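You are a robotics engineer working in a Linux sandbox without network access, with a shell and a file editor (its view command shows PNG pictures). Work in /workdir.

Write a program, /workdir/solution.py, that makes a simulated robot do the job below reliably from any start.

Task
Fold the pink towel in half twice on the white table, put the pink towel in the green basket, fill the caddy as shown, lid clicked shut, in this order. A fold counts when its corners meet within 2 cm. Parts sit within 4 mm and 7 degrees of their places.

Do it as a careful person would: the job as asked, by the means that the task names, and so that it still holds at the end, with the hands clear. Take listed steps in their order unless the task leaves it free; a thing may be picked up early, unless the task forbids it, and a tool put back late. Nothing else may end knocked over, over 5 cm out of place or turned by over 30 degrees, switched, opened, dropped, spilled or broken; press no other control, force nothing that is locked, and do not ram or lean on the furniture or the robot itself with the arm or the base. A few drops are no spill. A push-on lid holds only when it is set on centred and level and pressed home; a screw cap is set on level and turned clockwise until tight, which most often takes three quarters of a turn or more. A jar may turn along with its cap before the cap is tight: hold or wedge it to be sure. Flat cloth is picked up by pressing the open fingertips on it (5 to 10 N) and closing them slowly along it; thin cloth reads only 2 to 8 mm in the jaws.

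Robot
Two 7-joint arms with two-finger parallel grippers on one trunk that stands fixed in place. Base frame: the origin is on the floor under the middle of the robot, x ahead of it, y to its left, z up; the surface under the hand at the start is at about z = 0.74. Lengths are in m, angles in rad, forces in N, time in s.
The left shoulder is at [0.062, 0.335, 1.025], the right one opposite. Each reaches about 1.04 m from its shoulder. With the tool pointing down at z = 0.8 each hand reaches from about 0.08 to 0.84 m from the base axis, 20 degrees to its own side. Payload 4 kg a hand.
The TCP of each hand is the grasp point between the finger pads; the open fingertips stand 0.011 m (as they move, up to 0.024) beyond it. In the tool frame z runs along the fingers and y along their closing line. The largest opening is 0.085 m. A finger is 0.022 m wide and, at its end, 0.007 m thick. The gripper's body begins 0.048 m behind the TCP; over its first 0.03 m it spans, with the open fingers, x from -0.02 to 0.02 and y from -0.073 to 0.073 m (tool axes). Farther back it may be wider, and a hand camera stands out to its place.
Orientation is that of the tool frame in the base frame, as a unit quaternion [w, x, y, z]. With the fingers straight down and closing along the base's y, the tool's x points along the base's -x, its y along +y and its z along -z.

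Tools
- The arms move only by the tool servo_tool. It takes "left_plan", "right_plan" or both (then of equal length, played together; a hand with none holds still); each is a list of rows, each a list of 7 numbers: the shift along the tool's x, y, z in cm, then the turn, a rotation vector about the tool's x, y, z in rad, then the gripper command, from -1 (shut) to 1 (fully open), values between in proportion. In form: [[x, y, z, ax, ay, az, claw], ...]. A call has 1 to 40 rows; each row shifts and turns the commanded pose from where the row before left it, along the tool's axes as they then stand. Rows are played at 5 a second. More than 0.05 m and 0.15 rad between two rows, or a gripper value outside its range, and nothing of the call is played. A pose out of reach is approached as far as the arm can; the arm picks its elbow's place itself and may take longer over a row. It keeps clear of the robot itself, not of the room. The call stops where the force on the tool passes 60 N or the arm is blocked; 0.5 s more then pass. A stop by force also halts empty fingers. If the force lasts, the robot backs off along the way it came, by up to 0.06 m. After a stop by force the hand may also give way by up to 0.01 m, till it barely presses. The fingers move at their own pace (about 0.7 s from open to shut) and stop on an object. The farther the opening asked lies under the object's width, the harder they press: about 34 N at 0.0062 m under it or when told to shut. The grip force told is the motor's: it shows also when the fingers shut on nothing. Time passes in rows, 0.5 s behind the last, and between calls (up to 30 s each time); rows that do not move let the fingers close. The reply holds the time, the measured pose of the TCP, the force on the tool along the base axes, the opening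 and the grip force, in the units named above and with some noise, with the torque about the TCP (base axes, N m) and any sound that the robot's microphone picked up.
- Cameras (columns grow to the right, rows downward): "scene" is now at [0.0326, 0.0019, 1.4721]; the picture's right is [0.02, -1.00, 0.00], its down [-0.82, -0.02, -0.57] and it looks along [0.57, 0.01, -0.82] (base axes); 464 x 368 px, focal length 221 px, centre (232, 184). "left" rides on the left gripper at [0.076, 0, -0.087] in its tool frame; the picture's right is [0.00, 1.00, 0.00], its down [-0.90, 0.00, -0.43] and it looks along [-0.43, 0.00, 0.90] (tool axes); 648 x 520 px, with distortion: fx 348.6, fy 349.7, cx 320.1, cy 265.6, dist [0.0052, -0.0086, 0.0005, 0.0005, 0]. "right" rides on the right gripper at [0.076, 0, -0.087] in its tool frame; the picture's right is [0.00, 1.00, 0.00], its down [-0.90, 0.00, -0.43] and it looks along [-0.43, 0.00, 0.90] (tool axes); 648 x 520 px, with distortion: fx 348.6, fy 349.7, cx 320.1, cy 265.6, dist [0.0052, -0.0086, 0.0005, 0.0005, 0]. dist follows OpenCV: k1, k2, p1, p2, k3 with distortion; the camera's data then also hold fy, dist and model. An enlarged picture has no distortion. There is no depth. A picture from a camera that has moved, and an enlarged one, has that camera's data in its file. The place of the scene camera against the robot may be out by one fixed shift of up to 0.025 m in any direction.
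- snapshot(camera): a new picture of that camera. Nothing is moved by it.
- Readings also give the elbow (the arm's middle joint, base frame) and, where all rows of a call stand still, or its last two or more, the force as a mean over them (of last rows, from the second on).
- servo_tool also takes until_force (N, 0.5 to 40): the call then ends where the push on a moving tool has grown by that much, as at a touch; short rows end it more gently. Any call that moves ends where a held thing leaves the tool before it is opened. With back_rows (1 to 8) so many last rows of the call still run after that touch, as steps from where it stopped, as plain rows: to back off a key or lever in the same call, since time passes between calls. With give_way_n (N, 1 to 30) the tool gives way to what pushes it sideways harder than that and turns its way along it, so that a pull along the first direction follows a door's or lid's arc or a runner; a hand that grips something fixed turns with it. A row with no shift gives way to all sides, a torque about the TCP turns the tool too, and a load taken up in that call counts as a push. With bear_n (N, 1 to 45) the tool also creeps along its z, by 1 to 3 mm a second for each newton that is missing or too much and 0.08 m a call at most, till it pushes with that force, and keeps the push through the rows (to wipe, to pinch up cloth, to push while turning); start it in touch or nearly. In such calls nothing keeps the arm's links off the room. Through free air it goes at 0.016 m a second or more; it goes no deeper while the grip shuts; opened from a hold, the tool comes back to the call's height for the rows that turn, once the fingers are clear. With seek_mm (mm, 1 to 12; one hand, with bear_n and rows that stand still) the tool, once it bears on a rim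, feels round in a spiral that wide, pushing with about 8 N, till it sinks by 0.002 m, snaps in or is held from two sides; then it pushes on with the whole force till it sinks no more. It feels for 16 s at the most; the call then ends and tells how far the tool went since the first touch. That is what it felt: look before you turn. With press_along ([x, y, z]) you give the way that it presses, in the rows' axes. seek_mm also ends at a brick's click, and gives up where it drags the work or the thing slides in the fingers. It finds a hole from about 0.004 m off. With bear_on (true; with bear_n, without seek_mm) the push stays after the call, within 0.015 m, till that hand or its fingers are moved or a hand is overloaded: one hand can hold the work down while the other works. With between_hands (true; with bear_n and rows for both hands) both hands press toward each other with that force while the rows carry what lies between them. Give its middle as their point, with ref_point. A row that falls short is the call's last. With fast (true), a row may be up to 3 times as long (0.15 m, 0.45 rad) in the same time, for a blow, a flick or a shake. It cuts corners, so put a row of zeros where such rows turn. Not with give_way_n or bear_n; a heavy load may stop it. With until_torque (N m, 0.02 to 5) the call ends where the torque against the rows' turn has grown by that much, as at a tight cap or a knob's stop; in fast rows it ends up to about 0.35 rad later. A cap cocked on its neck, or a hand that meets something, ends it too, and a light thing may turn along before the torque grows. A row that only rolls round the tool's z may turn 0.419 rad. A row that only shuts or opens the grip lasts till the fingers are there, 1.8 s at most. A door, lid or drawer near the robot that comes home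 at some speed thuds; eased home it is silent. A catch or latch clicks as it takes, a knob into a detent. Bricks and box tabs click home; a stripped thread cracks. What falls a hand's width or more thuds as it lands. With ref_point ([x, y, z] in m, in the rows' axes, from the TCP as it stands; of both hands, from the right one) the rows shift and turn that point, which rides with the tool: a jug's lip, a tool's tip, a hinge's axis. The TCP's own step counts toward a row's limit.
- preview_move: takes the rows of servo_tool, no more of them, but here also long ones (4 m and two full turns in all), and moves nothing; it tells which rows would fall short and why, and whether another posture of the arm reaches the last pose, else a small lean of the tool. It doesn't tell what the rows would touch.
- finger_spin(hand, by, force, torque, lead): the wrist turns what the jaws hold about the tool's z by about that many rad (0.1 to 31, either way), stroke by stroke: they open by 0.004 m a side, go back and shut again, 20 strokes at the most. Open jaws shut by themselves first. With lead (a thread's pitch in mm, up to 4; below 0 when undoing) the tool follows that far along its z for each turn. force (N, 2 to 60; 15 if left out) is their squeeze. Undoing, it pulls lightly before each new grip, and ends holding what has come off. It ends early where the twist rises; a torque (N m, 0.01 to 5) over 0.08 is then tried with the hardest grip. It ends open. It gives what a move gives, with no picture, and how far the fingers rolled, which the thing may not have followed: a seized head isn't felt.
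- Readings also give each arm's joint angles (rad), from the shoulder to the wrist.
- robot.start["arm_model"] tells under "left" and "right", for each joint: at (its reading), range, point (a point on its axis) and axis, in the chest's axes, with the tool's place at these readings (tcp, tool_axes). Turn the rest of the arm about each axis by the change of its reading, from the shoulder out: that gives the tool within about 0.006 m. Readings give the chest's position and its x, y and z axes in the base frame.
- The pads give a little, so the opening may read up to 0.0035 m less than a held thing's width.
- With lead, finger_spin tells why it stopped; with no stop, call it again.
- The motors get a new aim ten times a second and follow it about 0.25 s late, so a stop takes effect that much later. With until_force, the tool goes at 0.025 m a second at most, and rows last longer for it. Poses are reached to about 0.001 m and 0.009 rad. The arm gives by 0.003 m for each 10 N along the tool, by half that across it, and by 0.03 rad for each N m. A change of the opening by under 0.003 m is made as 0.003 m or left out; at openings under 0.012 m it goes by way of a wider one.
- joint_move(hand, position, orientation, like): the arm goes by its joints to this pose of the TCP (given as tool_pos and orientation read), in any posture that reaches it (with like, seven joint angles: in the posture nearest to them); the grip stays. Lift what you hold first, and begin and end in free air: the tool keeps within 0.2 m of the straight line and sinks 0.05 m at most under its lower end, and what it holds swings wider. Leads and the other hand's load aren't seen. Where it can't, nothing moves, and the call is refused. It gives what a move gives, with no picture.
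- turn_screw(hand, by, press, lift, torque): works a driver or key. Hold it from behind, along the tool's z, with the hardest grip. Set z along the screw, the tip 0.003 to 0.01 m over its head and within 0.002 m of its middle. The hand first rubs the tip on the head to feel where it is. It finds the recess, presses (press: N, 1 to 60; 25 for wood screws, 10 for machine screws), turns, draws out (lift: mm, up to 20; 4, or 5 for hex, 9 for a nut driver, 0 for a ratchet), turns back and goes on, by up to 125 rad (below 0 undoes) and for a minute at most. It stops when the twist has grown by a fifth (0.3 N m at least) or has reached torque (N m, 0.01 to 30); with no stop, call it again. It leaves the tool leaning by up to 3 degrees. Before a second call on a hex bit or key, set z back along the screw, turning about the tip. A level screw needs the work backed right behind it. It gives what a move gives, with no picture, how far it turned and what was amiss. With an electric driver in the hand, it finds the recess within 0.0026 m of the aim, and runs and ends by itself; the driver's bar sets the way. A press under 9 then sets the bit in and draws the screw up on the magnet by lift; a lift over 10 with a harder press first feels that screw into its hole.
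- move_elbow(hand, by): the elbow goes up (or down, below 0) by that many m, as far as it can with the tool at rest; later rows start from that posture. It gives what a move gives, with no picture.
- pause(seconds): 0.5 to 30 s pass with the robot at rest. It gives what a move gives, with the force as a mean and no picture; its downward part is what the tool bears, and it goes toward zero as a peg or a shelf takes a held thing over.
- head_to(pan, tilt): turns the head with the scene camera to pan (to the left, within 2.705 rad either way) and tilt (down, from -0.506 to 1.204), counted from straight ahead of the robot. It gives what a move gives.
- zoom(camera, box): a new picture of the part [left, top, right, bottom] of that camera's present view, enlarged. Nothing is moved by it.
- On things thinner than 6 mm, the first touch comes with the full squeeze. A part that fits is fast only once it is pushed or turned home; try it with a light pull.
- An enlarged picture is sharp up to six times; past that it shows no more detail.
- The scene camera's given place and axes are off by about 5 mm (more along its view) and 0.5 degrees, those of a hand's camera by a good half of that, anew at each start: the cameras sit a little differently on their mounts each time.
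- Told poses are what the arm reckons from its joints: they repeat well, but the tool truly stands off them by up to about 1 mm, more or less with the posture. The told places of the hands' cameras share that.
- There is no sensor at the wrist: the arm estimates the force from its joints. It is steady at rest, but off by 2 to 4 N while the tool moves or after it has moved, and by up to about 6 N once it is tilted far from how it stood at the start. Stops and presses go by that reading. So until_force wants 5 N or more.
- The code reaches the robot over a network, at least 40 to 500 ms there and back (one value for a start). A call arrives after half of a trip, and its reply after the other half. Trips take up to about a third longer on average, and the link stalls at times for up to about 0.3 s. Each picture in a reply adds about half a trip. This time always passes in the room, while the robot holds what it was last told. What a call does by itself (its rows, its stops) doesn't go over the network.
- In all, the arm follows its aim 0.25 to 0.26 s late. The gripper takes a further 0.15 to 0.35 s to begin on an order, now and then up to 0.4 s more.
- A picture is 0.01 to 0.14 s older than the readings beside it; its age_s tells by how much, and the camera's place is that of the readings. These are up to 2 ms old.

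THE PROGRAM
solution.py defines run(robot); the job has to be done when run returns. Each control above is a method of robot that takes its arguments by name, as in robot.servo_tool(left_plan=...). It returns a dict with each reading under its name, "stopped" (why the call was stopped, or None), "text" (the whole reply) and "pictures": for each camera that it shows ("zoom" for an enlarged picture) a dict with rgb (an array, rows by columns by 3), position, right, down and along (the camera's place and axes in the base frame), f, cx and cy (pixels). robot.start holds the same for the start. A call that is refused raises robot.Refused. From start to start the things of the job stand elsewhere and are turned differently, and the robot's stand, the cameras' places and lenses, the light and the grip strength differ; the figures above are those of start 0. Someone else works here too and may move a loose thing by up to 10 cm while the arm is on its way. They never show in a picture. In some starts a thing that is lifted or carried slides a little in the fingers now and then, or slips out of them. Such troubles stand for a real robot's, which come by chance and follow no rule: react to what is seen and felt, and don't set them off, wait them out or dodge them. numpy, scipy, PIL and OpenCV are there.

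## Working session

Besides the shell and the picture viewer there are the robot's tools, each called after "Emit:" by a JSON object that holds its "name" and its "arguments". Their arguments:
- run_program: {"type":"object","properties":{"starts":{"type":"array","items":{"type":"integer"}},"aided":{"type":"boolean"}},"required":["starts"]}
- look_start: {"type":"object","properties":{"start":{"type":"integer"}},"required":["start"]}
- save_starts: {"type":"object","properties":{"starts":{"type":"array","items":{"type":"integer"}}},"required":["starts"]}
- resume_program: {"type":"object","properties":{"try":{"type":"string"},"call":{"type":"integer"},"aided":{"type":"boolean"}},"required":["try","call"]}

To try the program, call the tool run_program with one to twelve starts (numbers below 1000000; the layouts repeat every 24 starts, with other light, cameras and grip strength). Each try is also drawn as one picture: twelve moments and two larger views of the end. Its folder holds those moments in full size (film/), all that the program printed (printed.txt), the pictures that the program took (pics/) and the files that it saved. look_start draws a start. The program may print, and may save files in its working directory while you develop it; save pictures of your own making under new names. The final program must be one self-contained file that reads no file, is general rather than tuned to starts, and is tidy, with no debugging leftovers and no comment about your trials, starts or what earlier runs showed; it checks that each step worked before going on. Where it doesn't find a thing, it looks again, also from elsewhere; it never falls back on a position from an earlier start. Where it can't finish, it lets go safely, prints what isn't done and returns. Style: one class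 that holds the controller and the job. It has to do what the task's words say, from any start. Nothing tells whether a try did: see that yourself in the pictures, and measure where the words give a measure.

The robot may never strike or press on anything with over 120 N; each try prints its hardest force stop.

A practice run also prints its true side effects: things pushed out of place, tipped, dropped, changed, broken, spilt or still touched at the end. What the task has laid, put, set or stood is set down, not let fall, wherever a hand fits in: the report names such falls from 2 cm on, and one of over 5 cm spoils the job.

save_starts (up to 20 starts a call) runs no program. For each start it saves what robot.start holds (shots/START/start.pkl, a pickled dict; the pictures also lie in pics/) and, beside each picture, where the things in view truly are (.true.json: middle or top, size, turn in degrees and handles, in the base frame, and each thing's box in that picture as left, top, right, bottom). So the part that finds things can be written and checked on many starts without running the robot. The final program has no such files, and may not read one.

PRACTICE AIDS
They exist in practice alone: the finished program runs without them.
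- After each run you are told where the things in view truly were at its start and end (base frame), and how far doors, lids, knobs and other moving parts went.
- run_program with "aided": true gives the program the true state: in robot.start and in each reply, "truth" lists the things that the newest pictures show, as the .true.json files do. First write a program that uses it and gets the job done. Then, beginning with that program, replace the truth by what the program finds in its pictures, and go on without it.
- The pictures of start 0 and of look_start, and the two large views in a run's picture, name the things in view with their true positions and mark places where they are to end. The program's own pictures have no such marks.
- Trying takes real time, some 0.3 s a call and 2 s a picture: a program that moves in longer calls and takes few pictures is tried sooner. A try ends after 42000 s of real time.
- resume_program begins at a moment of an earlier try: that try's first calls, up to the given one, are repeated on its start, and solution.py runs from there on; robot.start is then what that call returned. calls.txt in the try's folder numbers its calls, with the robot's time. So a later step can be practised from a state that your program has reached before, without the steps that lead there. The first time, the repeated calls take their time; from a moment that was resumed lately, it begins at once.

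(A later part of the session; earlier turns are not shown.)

```bash
cd /workdir && ls && cat dev/dr.py && cat dev/dr2.py && cat dev/build.sh && ls runs | tail -5
```

```text
__pycache__
dev
pics
runs
shots
solution.py
src
start0
tmp
toy
def state0(s):
    s.lane=SimpleNamespace(left=.1814,right=-.1678,front=.3682,middle=np.array([.5182,-.0052])); s.basket=(np.array([.4766,.3131]),np.array([.2167,.2461]),-.083); s.scene_shift=np.array([-0.021,0.002])
    s.bite={h:0.016 for h in HANDS}
def shot(s,tag,h='left'):
    s.overview(s.tips(h)[:2],0.22); c=K(s)[s.ids]-s.tips(h); s.log('##',tag,*[(x*1000).round() for x in c])
def drape(s,mid,drag,yaw,L,edge,to,lean,apart=0.0,w=0.06,show=True):
    """mid: pinch; drag: heading of the closing line; yaw: camera; edge: where the open edge ends; to: final heading"""
    hands=HANDS if apart else ('left',)
    g=SimpleNamespace(**{**ACROSS,'bite':0.0,'width':w,'leans':{'left':0.0,'right':0.0},'gaps':(0.002,0.03)})
    s.facing={h:0.0 for h in HANDS}
    Y={h:(drag+SIDE[h]*math.pi/2 if apart else yaw) for h in hands}
    s.take_corners({h:SimpleNamespace(tip=mid+SIDE[h]*apart*across(way(drag)),inward=way(Y[h])) for h in hands},g,look=False)
    if show: shot(s,'pinched')
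    def P(p,z,d,ln=0.0): return {h:s.reaching(h,at(p+SIDE[h]*apart*across(way(d)),z),Y[h]+d-drag,-ln*way(d)) for h in hands}
    s.carry([P(mid,0.80,drag),P(mid,0.79+L,drag)],0.02)
    if show: shot(s,'hang')
    s.carry([P(edge-0.06*way(to),0.78+L,to),P(edge-0.05*way(to),0.755+L,to),P(edge+0.2*L*way(to),0.74+0.7*L,to,lean/2)],0.02)
    if show: shot(s,'half')
    s.carry([P(edge+0.8*L*way(to),0.74+0.25*L,to,lean),P(edge+L*way(to),0.755,to,lean)],0.015)
    if show: shot(s,'down')
    s.let_go(*hands,width=0.04); s.park(*HANDS)
def transfer(s,mid,along,w=0.075):
    g=SimpleNamespace(**{**ACROSS,'bite':0.0,'width':w,'ceiling':0.79,'leans':{'left':0.0},'gaps':(0.002,0.04)})
    s.facing['left']=0.0
    s.take_corners({'left':SimpleNamespace(tip=mid,inward=way(along))},g,look=False); z=s.tips('left')[2]
    shot(s,'pinched'); b,_,yaw=s.basket
    P=lambda p,z,a:{'left':s.reaching('left',at(p,z),a)}
    s.carry([P(mid,0.88,along)],0.02); shot(s,'hang')
    s.carry([P(b,0.88,yaw),P(b,0.81,yaw)],0.03); s.carry([P(b,z+0.006,yaw)],0.01); shot(s,'down')
    s.let_go('left',width=w+0.005); s.park('left'); s.shift('left',[0,-0.2,0]); s.overview(b,0.15); framed(s,'basket',yaw)
def run(robot):
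    s=Dev(robot); state0(s)
    def go():
        m=(s.tips("left") + s.tips("right"))[:2] / 2
        s.carry([s.edge_poses(m+[0.025,0],0.80,s.span())])
        path=[{h:(*w[:2],o) for h,w in s.edge_poses(m+[d,0],z,s.span()+e).items()} for d,z,e,o in ((0.026,0.8,0,0.014),(0.027,0.8,0,0.018),(0.075,0.79,0.01,0.025),(0.085,0.80,0.02,0.045),(0.07,0.88,0.04,0.045))]
        s.follow({h:[p[h] for p in path] for h in HANDS},step=0.012)
        s.park(*HANDS); s.overview(s.lane.middle+[0.04,0],0.25); c=K(s); s.log('## flat',*c)
        o=np.argsort(c[:,0]); l=max(o[:2],key=lambda i:c[i,1]); s.ids=[l,3-l,3-(l^1),l^1]
        c=c[s.ids][:,:2]; d=heading(c[0]-c[3])-math.pi/2; mid=(c[0]+c[3])/2+0.163*way(d)
        drape(s,mid,d,d-math.pi/2,0.148,s.in_lane(0.07),0.0,0.0,APART,w=0.045)
        s.overview(s.lane.middle,0.2); name_corners(s); report(s,'fold1')
        c=K(s)[s.ids][:,:2]; d=heading(c[0]-c[3]); mid=c.mean(0)+0.084*way(d-math.pi/2)-0.005*way(d)
        drape(s,mid,d,d-math.pi/2,0.098,s.in_lane(0.15,-0.06),math.pi/2,0.4,show=False)
        s.overview(s.lane.middle,0.17); report(s,'fold2')
        transfer(s,K(s)[:,:2].mean(0)+[0.084,0.062],0.0)
    guarded(s,go)
APART=0.085
def run(robot):
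    s=Dev(robot); state0(s); s.ids=[2,1,0,3]
    def go():
        def P(x,z,ln=0.0): return {h:s.reaching(h,at([x,-0.005+SIDE[h]*0.0845],z),SIDE[h]*math.pi/2,(-ln,0.0)) for h in HANDS}
        def rec(tag):
            s.overview(np.array([0.5,0]),0.22); c=K(s)[s.ids]; t=(s.tips('left')+s.tips('right'))/2
            s.log('##',tag,'near',((c[[0,3]]-t)*1000).round().ravel(),'far-near',((c[[1,2]]-c[[0,3]])*1000).round().ravel())
        def lay(tag,path,step=0.02):
            s.carry([P(path[0][0],0.925)],0.03); s.call('pause',seconds=1.0); rec(tag+' hang')
            s.carry([P(*p) for p in path[1:]],step); rec(tag)
            k=np.sign(path[-1][0]-path[0][0]); s.carry([P(path[-1][0]-0.01*k,0.80),P(path[-1][0]-0.09*k,0.925)],0.03)
        lay('shallow',[(0.36,0.925),(0.37,0.905),(0.44,0.875),(0.50,0.825),(0.56,0.775),(0.59,0.755)])
        lay('steep',[(0.38,0.925),(0.388,0.903),(0.468,0.844),(0.556,0.777),(0.586,0.755)])
        lay('back',[(0.64,0.925),(0.63,0.905),(0.56,0.875),(0.50,0.825),(0.44,0.775),(0.41,0.755)][:6])
        lay('shallow+lean',[(0.35,0.925),(0.36,0.905),(0.45,0.88,0.2),(0.51,0.825,0.3),(0.56,0.775,0.4),(0.59,0.755,0.4)],0.035)
    guarded(s,go)
#!/bin/bash
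cd /workdir; if [ $# -gt 0 ]; then (cat src/[a-y]*_*.py dev/dbg.py; echo "TAG='$(date +%s)'"; cat "$@") > solution.py; else cat src/*.py > solution.py; fi; python3 -m py_compile solution.py
054_start6
055_start9
056_start0
057_start0
058_start0
```

```bash
cd /workdir && cat src/e_towel.py
```

```text
    # ------------------------------------------------------------------ the towel

    def in_lane(self, ahead, aside=0.0):
        return np.array([self.lane.front + ahead, self.lane.middle[1] + aside])

    def see_towel(self, z=CLOTH_Z):
        """The towel's outline and corners in a new picture of the scene camera; it looks further afield if need be."""
        for half in (0.26, 0.5):
            self.view = self.overview(self.lane.middle, half)
            outline, corners = towel_in(self.view, self.lane.middle, half + 0.06, z)
            if outline is not None and area(outline) > 0.008 and np.abs(outline.mean(0) - self.lane.middle).max() < half:
                return outline, corners
        raise RuntimeError("the towel is not to be seen")

    def cloth_pose(self, hand, tips, inward, lean=0.15):
        """A waypoint of a hand that holds a corner, from which the cloth runs towards the heading inward."""
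        return self.reaching(hand, tips, inward + self.facing[hand], lean * way(inward))

    def edge_poses(self, middle, z, span, inward=0.0, splay=math.pi / 4):
        """Waypoints of both hands with an edge between them, from which the cloth runs towards the heading inward."""
        return {hand: self.cloth_pose(hand, at(middle + SIDE[hand] * span / 2 * across(way(inward)), z),
                                      inward - SIDE[hand] * max(splay, 0.4 * self.facing[hand])) for hand in HANDS}

    def holds(self, hand):
        return self.opening[hand] == 0 and self.gap(hand) > HELD_GAP

    def carry(self, waypoints, step=0.035):
        """Leads the hands that hold the towel through waypoints, each given by hand, and checks their hold."""
        stop = self.follow({hand: [waypoint[hand] for waypoint in waypoints] for hand in waypoints[0]}, step)
        if not all(self.holds(hand) for hand in waypoints[0]):
            raise RuntimeError("the towel slipped")
        if stop:
            raise RuntimeError(f"the towel could not be carried: {stop}")

    def let_go(self, *hands, width=0.05):
        """Opens the hands slowly, one after the other, and lifts them off the cloth."""
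        for hand in hands:
            place = self.pose(hand)[0]
            self.follow({hand: [(place + 2e-4 * (1 + row) * UP, None, max(opening, self.gap(hand)))
                                for row, opening in enumerate(np.arange(0.012, width + 0.001, 0.005))]}, rest=1)
        self.follow({hand: [(self.pose(hand)[0] + 0.06 * UP, None, None)] for hand in hands}, step=0.025)

    def astride(self, hand, corner, grab, height):
        """A waypoint with the open fingers on both sides of a corner, and where their tips are to meet the table."""
        lean = grab.leans[hand] * corner.inward
        yaw = heading(corner.inward) + self.facing[hand]
        axes = self.reaching(hand, at(corner.tip + grab.bite * corner.inward, TABLE_Z), yaw, lean, grab.width,
                             corner.inward)[1]
        tilt = axes[:2, 2] @ corner.inward
        tips = at(corner.tip + (grab.bite + 0.03 * max(tilt, 0)) * corner.inward, grab.depth + 0.011 * abs(tilt))
        if height:
            return self.reaching(hand, tips + height * UP, *yaw_and_lean(axes), grab.width)
        return tips - fingertip(grab.width) * axes[:, 2], axes, grab.width

    def seen_anew(self, hand, corner, z):
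        """The corner as the hand's own camera shows it."""
        def unlike(other):
            return np.linalg.norm(other.tip - corner.tip) + 0.05 * np.linalg.norm(other.inward - corner.inward)

        found = towel_in(self.picture(hand), corner.tip, 0.17, z)[1]
        if not found or min(map(unlike, found)) > 0.13:
            raise RuntimeError("the towel's corner is gone")
        return min(found, key=unlike)

    def gather(self, hands, grab):
        """Shuts the fingers slowly along the table; two hands draw together by what they gather of their edge."""
        starts, width = {hand: self.pose(hand) for hand in hands}, grab.width
        openings = [*np.arange(width - 0.005, 0.011, -0.005), 0.0, 0.0, 0.0]
        paths = {hand: [] for hand in hands}
        for hand, (place, axes) in starts.items():
            closer = grab.bite / 2 * unit((starts[OTHER[hand]][0] - place) * [1, 1, 0]) if len(hands) == 2 else np.zeros(3)
            for lagging, opening in zip([width, width] + openings, openings):
                back = (fingertip(lagging) - fingertip(width)) * axes[:, 2] + 1e-4 * len(paths[hand]) * axes[:, 0]
                paths[hand].append((place - back + grab.ease * UP + closer * (1 - opening / width), None, opening))
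        for first in range(0, len(openings), 6):
            self.follow({hand: path[first:first + 6] for hand, path in paths.items()}, rest=2 * (first + 6 >= len(openings)))

    def come_over(self, corners, grab):
        """Brings the hands over their corners from their own sides, so that the arms keep clear of each other."""
        for hand, corner in corners.items():
            place, axes, _ = self.astride(hand, corner, grab, 0.09)
            apart = 0.06 * unit(corner.tip - corners[OTHER[hand]].tip) if len(corners) == 2 else np.zeros(2)
            if hand == "right" and self.holds("left"):
                apart[1] -= np.clip(corner.tip[1] - self.lane.right - 0.1, 0, 0.15)
            self.swing(hand, place + at(apart, 0), axes)
            if apart[1] < -0.07:
                self.move(hand, place + at(apart, 0.03), axes)

    def take_corners(self, corners, grab, look=True):
        """Takes a corner of the towel in each of the given hands, with as many layers as the grab is meant for."""
        self.come_over(corners, grab)
        grab = SimpleNamespace(**vars(grab))
        for attempt in range(3):
            for glance in range(3):
                self.follow({hand: [self.astride(hand, corner, grab, 0.09)] for hand, corner in corners.items()})
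                before = corners
                corners = {hand: self.seen_anew(hand, corner, grab.level) if look else corner
                           for hand, corner in before.items()}
                errors = [corners[hand].tip - before[hand].tip for hand in corners]
                if look and attempt == glance == 0:
                    self.scene_errors += [self.scene_shift + error for error in errors if np.linalg.norm(error) < 0.04]
                    self.scene_shift = np.median(self.scene_errors or [self.scene_shift], axis=0)
                if np.linalg.norm(errors, axis=1).max() < 0.03:
                    break
            self.follow({hand: [self.astride(hand, corner, grab, 0.035)] for hand, corner in corners.items()})
            self.follow({hand: [self.astride(hand, corner, grab, 0)] for hand, corner in corners.items()},
                        step=0.005, until_force=grab.force)
            if all(self.tips(hand)[2] < grab.ceiling for hand in corners):
                self.gather(list(corners), grab)
            gaps = [self.gap(hand) for hand in corners]
            least, most = grab.gaps if attempt < 2 else (HELD_GAP, 0.03)
            if least < min(gaps) and max(gaps) < most:
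                self.bite.update({hand: grab.bite for hand in corners})
                return
            self.let_go(*corners, width=grab.width)
            if most < max(gaps) < 0.03:
                grab.ease += 0.003
            else:
                grab.ease, grab.bite, grab.width = grab.ease / 3, grab.bite + 0.004, min(grab.width + 0.008, 0.084)
        raise RuntimeError("the towel's corner could not be gripped")

    def lift_towel(self, hint=None):
        """Hangs the towel from the left hand, by its flattest corner at the front right or near a hinted place."""
        def doubt(corner):
            distance = corner.tip.sum() if hint is None else np.linalg.norm(corner.tip - hint)
            return corner.flaw / 0.0007 + abs(corner.angle - 1.54) / 0.2 + distance / 0.06

        tried = []
        for attempt in range(5):
            self.park(*HANDS)
            outline, corners = self.see_towel()
            corners = [corner for corner in corners if all(math.dist(corner.tip, tip) > 0.03 for tip in tried)]
            try:
                if attempt >= 2 or not corners:
                    corner = SimpleNamespace(tip=outline.mean(0) + [0, GRABS["top"].bite], inward=way(-math.pi / 2))
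                    return self.lift_by(corner, GRABS["top"], outline.mean(0), look=False)
                corner = min(corners, key=doubt)
                tried.append(corner.tip)
                return self.lift_by(corner, GRABS["first"], outline.mean(0))
            except RuntimeError as setback:
                print("Trying again:", setback)
                self.hands_free()
        raise RuntimeError("the towel could not be lifted")

    def lift_by(self, corner, grab, middle, look=True):
        grab = SimpleNamespace(**vars(grab))
        self.facing["left"] = math.pi * (abs(self.roll("left", at(corner.tip, 0.8), tool_axes(heading(corner.inward)))) > 2.55)
        while grab.bite < 0.05 and (corner.tip + grab.bite * corner.inward)[1] < self.lane.right + 0.02:
            grab.bite += 0.005
        self.take_corners({"left": corner}, grab, look)
        self.hang_aside(middle)

    def hang_aside(self, middle):
        """Lifts the towel over its middle, and then out of the right hand's way."""
        tips, inward = self.tips("left"), yaw_and_lean(self.pose("left")[1])[0] - self.facing["left"]
        self.carry([{"left": self.cloth_pose("left", place, angle, 0.0)} for place, angle in (
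            (at(tips[:2] + 0.3 * (middle - tips[:2]), max(tips[2], 0.87)), inward), (at(middle, 1.08), inward),
            (at(self.in_lane(0.08, 0.05), 1.19), -math.pi / 2), (at(self.in_lane(0.08, 0.22), 1.19), -math.pi / 2))],
            0.045)

    def trail(self, length):
        """Drags the towel, which hangs down that far, to the left over the table; gives its outline and its corners."""
        self.park("right")
        self.carry([{"left": self.cloth_pose("left", at(self.in_lane(0.12, aside * length - 0.11), TABLE_Z + up * length),
                                             -math.pi / 2, 0.0)}
                    for aside, up in ((0, 1.09), (0, 1), (0.27, 0.89), (0.89, 0.47))], 0.04)
        return self.see_towel()

    def opposite_corner(self, other_end):
        """Lays out the corner opposite the one by which the towel hangs; while it hangs by none, takes its other end."""
        for _ in range(5):
            outline, corners = self.trail(HANGING_LENGTH)
            corners = sorted((corner for corner in corners if corner.angle < 2.0 and corner.tip[1] < self.lane.middle[1] + 0.1),
                             key=lambda corner: corner.tip[1])
            lengths = [math.dist(at(corner.tip, CLOTH_Z), self.tips("left")) + self.bite["left"] for corner in corners]
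            if lengths and lengths[0] > max([0.36] + [length + 0.03 for length in lengths[1:]]) and not other_end:
                return corners[0]
            end, other_end = outline[np.argmin(outline[:, 1])], False
            if end[1] > self.lane.middle[1] + 0.04:
                length = math.dist(at(end, CLOTH_Z), self.tips("left")) + 0.03
                self.hang_aside(self.in_lane(0.12, 0.1))
                outline = self.trail(length)[0]
                end = outline[np.argmin(outline[:, 1])]
            self.carry([{"left": self.cloth_pose("left", at(self.tips("left")[:2] + [0, 0.03], 0.795), -math.pi / 2, 0.0)}])
            self.let_go("left")
            self.lift_towel(end)
        raise RuntimeError("the towel's opposite corner does not lie free")

    def hang_anew(self):
        """After a setback, hangs the towel from the left hand again; a folded one by its top layer's corner."""
        if self.holds("right") or self.tips("right")[2] < TRAVEL_Z:
            self.follow({"right": [(None, None, max(0.04, self.gap("right")))]}, rest=2)
            self.shift("right", [-0.01, -0.05, 0.06], step=0.025)
        self.park("right")
        corner, self.stack = self.stack, None
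        if self.holds("left"):
            self.hang_aside(self.in_lane(0.12))
        elif corner is not None:
            self.lift_by(corner, GRABS["top"], corner.tip + 0.1 * corner.inward, look=False)
        else:
            self.lift_towel()

    def spread_out(self, opposite):
        """From the towel hanging by one corner, by way of a triangle, to the towel lying open."""
        self.facing["right"] = 0.0
        self.take_corners({"right": opposite}, GRABS["single"])
        span = np.linalg.norm(TOWEL) - sum(self.bite.values()) - 0.004
        self.carry([self.edge_poses(self.in_lane(ahead, span / 2 - 0.15), z, share * span, splay=math.pi / 2)
                    for ahead, z, share in ((0.11, 0.88, 0.82), (0.08, 0.99, 0.9), (-0.01, 0.975, 1), (0.01, 0.94, 1),
                                            (0.24, 0.8, 1), (0.26, 0.79, 1))])
        hand, corner = self.upper_corner()
        self.let_go(hand)
        self.facing[hand] = 0.0
        self.take_corners({hand: corner}, GRABS["single"])
        self.hang_and_lay()
        self.carry([self.edge_poses((self.tips("left") + self.tips("right"))[:2] / 2 + [0.015, 0], 0.79, self.span())])
        self.let_go(*HANDS)

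    def upper_corner(self):
        """The free corner of the triangle's upper flap, and the hand at the end of its long edge."""
        found = []
        for corner, hand in itertools.product(self.see_towel()[1], HANDS):
            edge = self.tips(hand)[:2] - corner.tip
            lengths = [np.linalg.norm(self.tips(end)[:2] - corner.tip) + self.bite[end] for end in (hand, OTHER[hand])]
            if np.abs(lengths - TOWEL + 0.015).sum() < 0.07:
                found.append((crease(self.view, corner.tip + 0.35 * edge, corner.tip + 0.65 * edge), hand, corner))
        if not found:
            raise RuntimeError("the towel did not open into a triangle")
        return max(found, key=lambda candidate: candidate[0])[1:]

    def span(self):
        """How far apart the hands are when a short edge is straight between them."""
        return TOWEL[1] - 0.72 * sum(self.bite.values()) - 0.008

    def hang_and_lay(self):
        """Lifts the towel by the short edge between the hands and lays it down till it lies flat and free."""
        aside = 0.0
        for _ in range(3):
            left, right = (self.tips(hand)[:2] for hand in HANDS)
            middle, inward = (left + right) / 2, heading(left - right) - math.pi / 2
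            start = min(np.linalg.norm(left - right), self.span())
            self.carry([self.edge_poses(middle + 0.02 * way(inward), 0.83, start, inward),
                        self.edge_poses((middle + self.in_lane(0.15)) / 2, 0.96, start, inward / 2)]
                       + [self.edge_poses(self.in_lane(ahead, aside), z, self.span())
                          for ahead, z in ((0.12, 1.11), (-0.03, 1.11), (-0.02, 1.07), (0.285, 0.835))])
            left, right = self.near_corners()
            if left is not None and (left.tip[0] + right.tip[0]) / 2 < self.in_lane(0.085)[0]:
                spare = self.lane.left - LANE_MARGINS[0] - left.tip[1], right.tip[1] - self.lane.right - LANE_MARGINS[1]
                if min(spare) > 0:
                    return
                aside += np.clip((spare[0] - spare[1]) / 2, min(spare) - 0.015, 0.015 - min(spare))
        raise RuntimeError("the towel does not come to lie flat and free")

    def near_corners(self, inward=0.0, length=TOWEL[1], z=CLOTH_Z):
        """The left and the right corner of an edge from which the cloth runs towards the heading inward, if it lies flat."""
        corners = self.see_towel(z)[1]
        left, right = (min((corner for corner in corners if abs(corner.angle - math.pi / 2) < 0.35
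                            and corner.inward @ way(inward - SIDE[hand] * math.pi / 4) > 0.8),
                           key=lambda corner: corner.tip @ way(inward), default=None) for hand in HANDS)
        if left is None or right is None or abs(math.dist(left.tip, right.tip) - length) > 0.02:
            return None, None
        return left, right

    def first_fold(self):
        """Lifts the open towel by its near corners, lays it down again and folds these onto the other two.

        The upper layer goes a little to the left, since it will be the inner one of the second fold and stick out.
        """
        def near_edge():
            corners = self.near_corners()
            if corners[0] is None:
                raise RuntimeError("the towel's near edge does not lie flat")
            return dict(zip(HANDS, corners))

        self.rise(*HANDS)
        corners = near_edge()
        self.facing = {hand: 0.0 for hand in HANDS}
        self.take_corners(corners, GRABS["single"])
        self.hang_and_lay()
        for path in (((0.16, 0.85, 0.3), (0.08, 0.816, 0.6)), ((FOLD_INSET + 0.02, 0.785, 0.9), (FOLD_INSET, 0.768, 1))):
            left, right = (corner.tip for corner in near_edge().values())
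            inward, middle = heading(left - right) - math.pi / 2, (left + right) / 2 + FOLD_SKEW * unit(left - right)
            self.carry([self.edge_poses(middle + ahead * way(inward), z, self.span() - slack * FOLD_SLACK, inward)
                        for ahead, z, slack in path], 0.025)
        self.let_go("right", "left")

    def folded_shape(self, size, z):
        """The corners of the folded towel, which must be a rectangle of about that size, by side: (ahead, left)."""
        self.park(*HANDS)
        outline, corners = self.see_towel(z)
        middle, found, yaw = bounding_box(outline)
        swing = turn([0, 0, yaw])[:2, :2]
        shape = {side: SimpleNamespace(tip=middle + swing @ (found / 2 * side), inward=-swing @ unit(side))
                 for side in itertools.product((1, -1), repeat=2)}
        for corner in shape.values():
            corner.tip = corner.tip + strayed(corner, corners, 0.025, np.zeros(2))
        self.stack = shape[-1, 1]
        if np.abs(found - size).max() > 0.03 or area(outline) < 0.83 * found.prod():
            raise RuntimeError("the fold is not even")
        return shape

    def throw_over(self):
        """Lifts the right half, swings the towel round and throws that half over, so far that its edge lies on the table.

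        On the way the hands turn their jaws across the bend; at the end the opening fingers stroke the edge out.
        """
        def waypoints(round_, along, z, share=1.0, opening=0.0, apart=0.0):
            yaw = first_yaw + round_ * (THROW_YAW - first_yaw)
            middle = (left + right) / 2 + round_ * (self.in_lane(0.27, -0.06) - (left + right) / 2)
            middle = middle + along * across(way(yaw)) - 0.015 * share * way(yaw)
            half = (math.dist(left, right) + 0.012 * round_ + apart) / 2 * way(yaw)
            return {hand: self.reaching(hand, at(middle + SIDE[hand] * half, z),
                                        facing + yaw - first_yaw + SIDE[hand] * share * math.pi / 4,
                                        lean + round_ * ((0.1 - 0.2 * SIDE[hand]) * way(yaw) - lean), opening)
                    for hand, (facing, lean) in starts.items()}

        shape = self.folded_shape(TOWEL * [0.5, 1], CLOTH_Z + 0.004)
        self.facing = {"left": math.pi, "right": 0.0}
        self.stack = None
        self.take_corners({hand: shape[SIDE[hand], -1] for hand in HANDS}, GRABS["double"])
        left, right = (self.tips(hand)[:2] for hand in HANDS)
        first_yaw, starts = heading(left - right), {hand: yaw_and_lean(self.pose(hand)[1]) for hand in HANDS}
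        self.carry([waypoints(0, 0, 0.77, 0), waypoints(0.35, 0, 0.81, 0), waypoints(0.7, 0, 0.835, 0),
                    waypoints(1, -0.01, 0.85, 0.2), waypoints(1, 0.05, 0.85, 0.6), waypoints(1, 0.1, 0.82),
                    waypoints(1, 0.145, 0.79), waypoints(1, 0.165, 0.764)], 0.025)
        self.follow({hand: [waypoint] for hand, waypoint in waypoints(1, 0.166, 0.764, 1, 0.016).items()}, rest=2)
        path = [waypoints(1, 0.21, 0.76, 1, 0.025, 0.01), waypoints(1, 0.255, 0.763, 1, 0.03, 0.03),
                waypoints(1, 0.255, 0.82, 1, 0.03, 0.06), waypoints(1, 0.215, 0.9, 1, 0.03, 0.2)]
        self.follow({hand: [waypoint[hand] for waypoint in path] for hand in HANDS}, step=0.015)

    def thrown_corners(self):
        """The corners of the half that was thrown over, by hand."""
        self.park(*HANDS)
        outline, inward = self.see_towel(CLOTH_Z + 0.003)[0], THROW_YAW - math.pi / 2
        for _ in range(2):
            corners = {hand: outermost(outline, way(inward - SIDE[hand] * math.pi / 4)) for hand in HANDS}
            edge = corners["left"].tip - corners["right"].tip
            inward += np.clip(wrap(heading(edge) - math.pi / 2 - inward), -0.3, 0.3)
        self.stack = corners["right"]
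        if abs(np.linalg.norm(edge) - FOLDED_LENGTH + 0.008) > 0.025 or np.ptp(outline @ way(inward)) < 0.15:
            raise RuntimeError("the half that was thrown over does not lie flat")
        return corners

    def second_fold(self):
        """Throws the right half over, takes its corners anew the right way up, and lays them onto the other two.

        Gives the corner in which the towel's four corners lie.
        """
        def waypoints(places, z, opening=0.0):
            swing = wrap(heading(places["left"] - places["right"]) - heading(starts["left"][0] - starts["right"][0]))
            return {hand: self.reaching(hand, at(places[hand], z), yaw + swing, lean, opening)
                    for hand, (_, yaw, lean) in starts.items()}

        def over_corner(back):
            place = corner.tip + self.bite["right"] * corner.inward + (FLAP_INSET[0] + back) * way(inward)
            place = place + FLAP_INSET[1] * across(way(inward))
            return {"right": place, "left": place + span * across(way(inward)) - FLAP_LEAD * way(inward)}

        self.throw_over()
        corners = self.thrown_corners()
        corners["left"].tip, self.stack = corners["left"].tip - 0.007 * corners["left"].inward, None
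        self.take_corners(corners, GRABS["flap"], look=False)
        starts = {hand: (self.tips(hand)[:2], *yaw_and_lean(self.pose(hand)[1])) for hand in HANDS}
        span = math.dist(starts["left"][0], starts["right"][0]) + 0.008
        inward = heading(corners["left"].tip - corners["right"].tip) - math.pi / 2
        self.carry([waypoints({hand: starts[hand][0] + back * way(inward) for hand in HANDS}, z)
                    for back, z in ((0.0, 0.775), (0.04, 0.815), (0.115, 0.825))], 0.02)
        for path in (((0.035, 0.805),), ((0.012, 0.788), (0.0, 0.774))):
            left, corner = self.near_corners(inward, FOLDED_LENGTH, CLOTH_Z + 0.003)
            if corner is None:
                raise RuntimeError("the lower half does not lie flat")
            inward = heading(left.tip - corner.tip) - math.pi / 2
            self.carry([waypoints(over_corner(back), z) for back, z in path], 0.012)
        place, axes = self.pose("left")
        outward = at(way(inward + 0.6 * math.pi), 0)
        self.follow({"left": [(place, axes, 0.013), (place + 0.025 * outward, axes, 0.018),
                              (place + 0.04 * outward, axes, 0.03), (place + 0.06 * (outward + UP), axes, 0.03)]}, step=0.006)
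        self.let_go("right", width=0.067)
        self.shift("right", at(-0.07 * across(way(inward)), 0.06))
        return corner

    def corner_view(self, corner):
        """A picture from straight above a corner of the folded towel."""
        place, axes, _ = self.reaching("left", at(corner.tip + [0.015, 0.075], 0.86), -math.pi / 2, opening=FULL_OPENING)
        self.swing("left", place, axes, FULL_OPENING)
        self.move("left", place, axes)
        return self.picture("left")

    def check_corners(self, corner, limit):
        """Finds the folded towel's open corner near a place, and checks that its layers meet there."""
        for _ in range(2):
            picture, before = self.corner_view(corner), corner.tip
            for reach in (0.045, 0.015):
                ahead, over = way(heading(corner.inward) + math.pi / 4), way(heading(corner.inward) + 3 * math.pi / 4)
                left = border(picture, corner.tip + 0.01 * ahead, corner.tip + 0.13 * ahead, reach, 0.753)
                near = border(picture, corner.tip - 0.1 * over, corner.tip - 0.01 * over, reach, 0.753)
                if left is None or near is None:
                    raise RuntimeError("the folded towel's edges are not to be seen")
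                ways = unit(left[1] - left[0]), unit(near[0] - near[1])
                along = np.linalg.solve(np.column_stack([ways[0], -ways[1]]), near[0] - left[0])[0]
                corner = SimpleNamespace(tip=left[0] + along * ways[0], inward=unit(ways[0] + ways[1]))
            if math.dist(corner.tip, before) < 0.02:
                break
        self.stack = corner
        return corner

    def fold_and_stow(self):
        """Folds the towel twice and lays it into the basket; after any setback it is hung up and spread out again."""
        self.lift_towel()
        self.move_caddy()
        unopened = 0
        for attempt in range(10):
            try:
                if attempt:
                    self.hang_anew()
                unopened += 1
                self.spread_out(self.opposite_corner(other_end=unopened % 3 == 0))
                unopened = 0
                self.first_fold()
                corner = self.second_fold()
                self.park("right")
                self.find_basket(self.basket[0])
                corner = self.check_corners(corner, 0.02)
                return self.check_corners(self.put_in_basket(corner), 0.02)
            except RuntimeError as setback:
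                print("Starting again with the towel:", setback)
        raise RuntimeError("the towel is not folded")

    def put_in_basket(self, corner):
        """Carries the folded towel by its four corners and lays it into the basket; gives where these then lie."""
        middle, _, yaw = self.basket
        self.facing["left"], self.stack = 0.0, None
        self.take_corners({"left": corner}, GRABS["stack"], look=False)
        tips, inward = self.tips("left")[:2], yaw + math.pi / 4
        end = placed(standing(middle, 0, yaw), [-0.045, -0.06, 0])[:2]
        self.carry([{"left": self.reaching("left", at(place, z), angle, (0.1, 0.0))} for place, z, angle in (
            (tips + 0.02 * corner.inward, 0.8, heading(corner.inward)), (tips + 0.07 * corner.inward, 0.98, inward),
            (end + 0.17 * way(inward), 0.98, inward), (end + 0.16 * way(inward), 0.93, inward),
            (end + 0.03 * way(inward), 0.8, inward), (end, 0.757, inward))], 0.028)
        self.let_go("left", width=0.062)
        return SimpleNamespace(tip=end - self.bite["left"] * way(inward), inward=way(inward))
```

Emit:
{"name": "resume_program", "arguments": {"try": "057_start0", "call": 135, "aided": true}}

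```text
start 0: the program ran to its end; ended at 382 s after 25 calls; force stops 0; side effects: towel basket was pushed out of place; hand towel is still touched; picture: runs/059_start0/film.png
truly, at the start (base frame, m): pink towel middle [0.487, -0.048, 0.757], its own corners [[0.515, -0.036, 0.743], [0.418, 0.044, 0.744], [0.443, -0.177, 0.743], [0.621, -0.115, 0.744]], 42% lying open; white table top [0.73, -0.31, 0.74], turned -90.0 degrees; green basket top [0.473, 0.22, 0.744], turned -94.0 degrees; wash caddy middle [0.661, -0.01, 0.758], turned -83.0 degrees; blue soap dish middle [0.439, -0.246, 0.754], turned -102.0 degrees; yellow soap middle [0.416, -0.356, 0.757], turned -102.0 degrees; red tooth mug middle [0.657, -0.263, 0.788], turned 134.0 degrees; toothpaste tube middle [0.496, -0.453, 0.802], turned -17.0 degrees; wooden comb middle [0.559, -0.389, 0.819], turned -102.0 degrees; orange toothbrush middle [0.61, -0.415, 0.833], turned -102.0 degrees; soap dish lid middle [0.532, -0.256, 0.755], turned -96.0 degrees; grey toiletries tray middle [0.521, -0.319, 0.762], turned -102.0 degrees; green basket middle [0.473, 0.22, 0.76], turned -94.0 degrees; wash caddy leaflet middle [0.867, -0.018, 0.873], turned -95.0 degrees
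truly, at the end (base frame, m): pink towel middle [0.496, -0.003, 0.851], its own corners [[0.49, -0.129, 0.774], [0.499, 0.123, 0.769], [0.488, 0.122, 0.771], [0.484, -0.131, 0.775]], 10% lying open; white table top [0.73, -0.31, 0.74], turned -90.0 degrees; green basket top [0.477, 0.311, 0.744], turned -94.0 degrees; wash caddy middle [0.435, -0.66, 0.758], turned -90.0 degrees; blue soap dish middle [0.439, -0.246, 0.754], turned -102.0 degrees; yellow soap middle [0.416, -0.356, 0.757], turned -102.0 degrees; red tooth mug middle [0.585, -0.58, 0.784], turned 45.0 degrees; toothpaste tube middle [0.496, -0.453, 0.802], turned -17.0 degrees; wooden comb middle [0.558, -0.388, 0.819], turned -102.0 degrees; orange toothbrush middle [0.61, -0.415, 0.833], turned -102.0 degrees; soap dish lid middle [0.532, -0.256, 0.755], turned -96.0 degrees; green basket middle [0.477, 0.311, 0.76], turned -94.0 degrees; grey toiletries tray middle [0.521, -0.319, 0.762], turned -102.0 degrees; wash caddy leaflet middle [0.867, -0.018, 0.873], turned -95.0 degrees
```

```bash
cd /workdir && grep -E '##|!!' runs/059_start0/log.txt; ls runs/059_start0/my
```

```text
[4 340s r64]  ## shallow hang near [-3 127 -154 10 -123 -149] far-near [14 4 0 7 3 0]
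[6 345s r130]  ## shallow near [-152 129 -8 -149 -129 -11] far-near [10 3 -3 12 8 0]
[10 352s r237]  ## steep hang near [-8 127 -152 2 -126 -150] far-near [9 4 -1 5 5 -2]
[12 356s r302]  ## steep near [-152 128 -8 -149 -130 -12] far-near [9 4 -4 16 5 1]
[16 362s r420]  ## back hang near [-7 126 -153 -2 -128 -149] far-near [9 5 -1 5 6 -1]
[18 367s r504]  ## back near [147 124 -13 130 -134 -13] far-near [8 6 6 20 10 7]
[22 375s r638]  ## shallow+lean hang near [-1 127 -154 1 -128 -149] far-near [8 2 -2 6 3 -1]
[24 378s r702]  ## shallow+lean near [-154 128 -7 -149 -130 -9] far-near [3 1 -5 7 3 -3]
004_rec.pkl
004_rec.png
006_rec.pkl
006_rec.png
010_rec.pkl
010_rec.png
012_rec.pkl
012_rec.png
016_rec.pkl
016_rec.png
018_rec.pkl
018_rec.png
022_rec.pkl
022_rec.png
024_rec.pkl
024_rec.png
```

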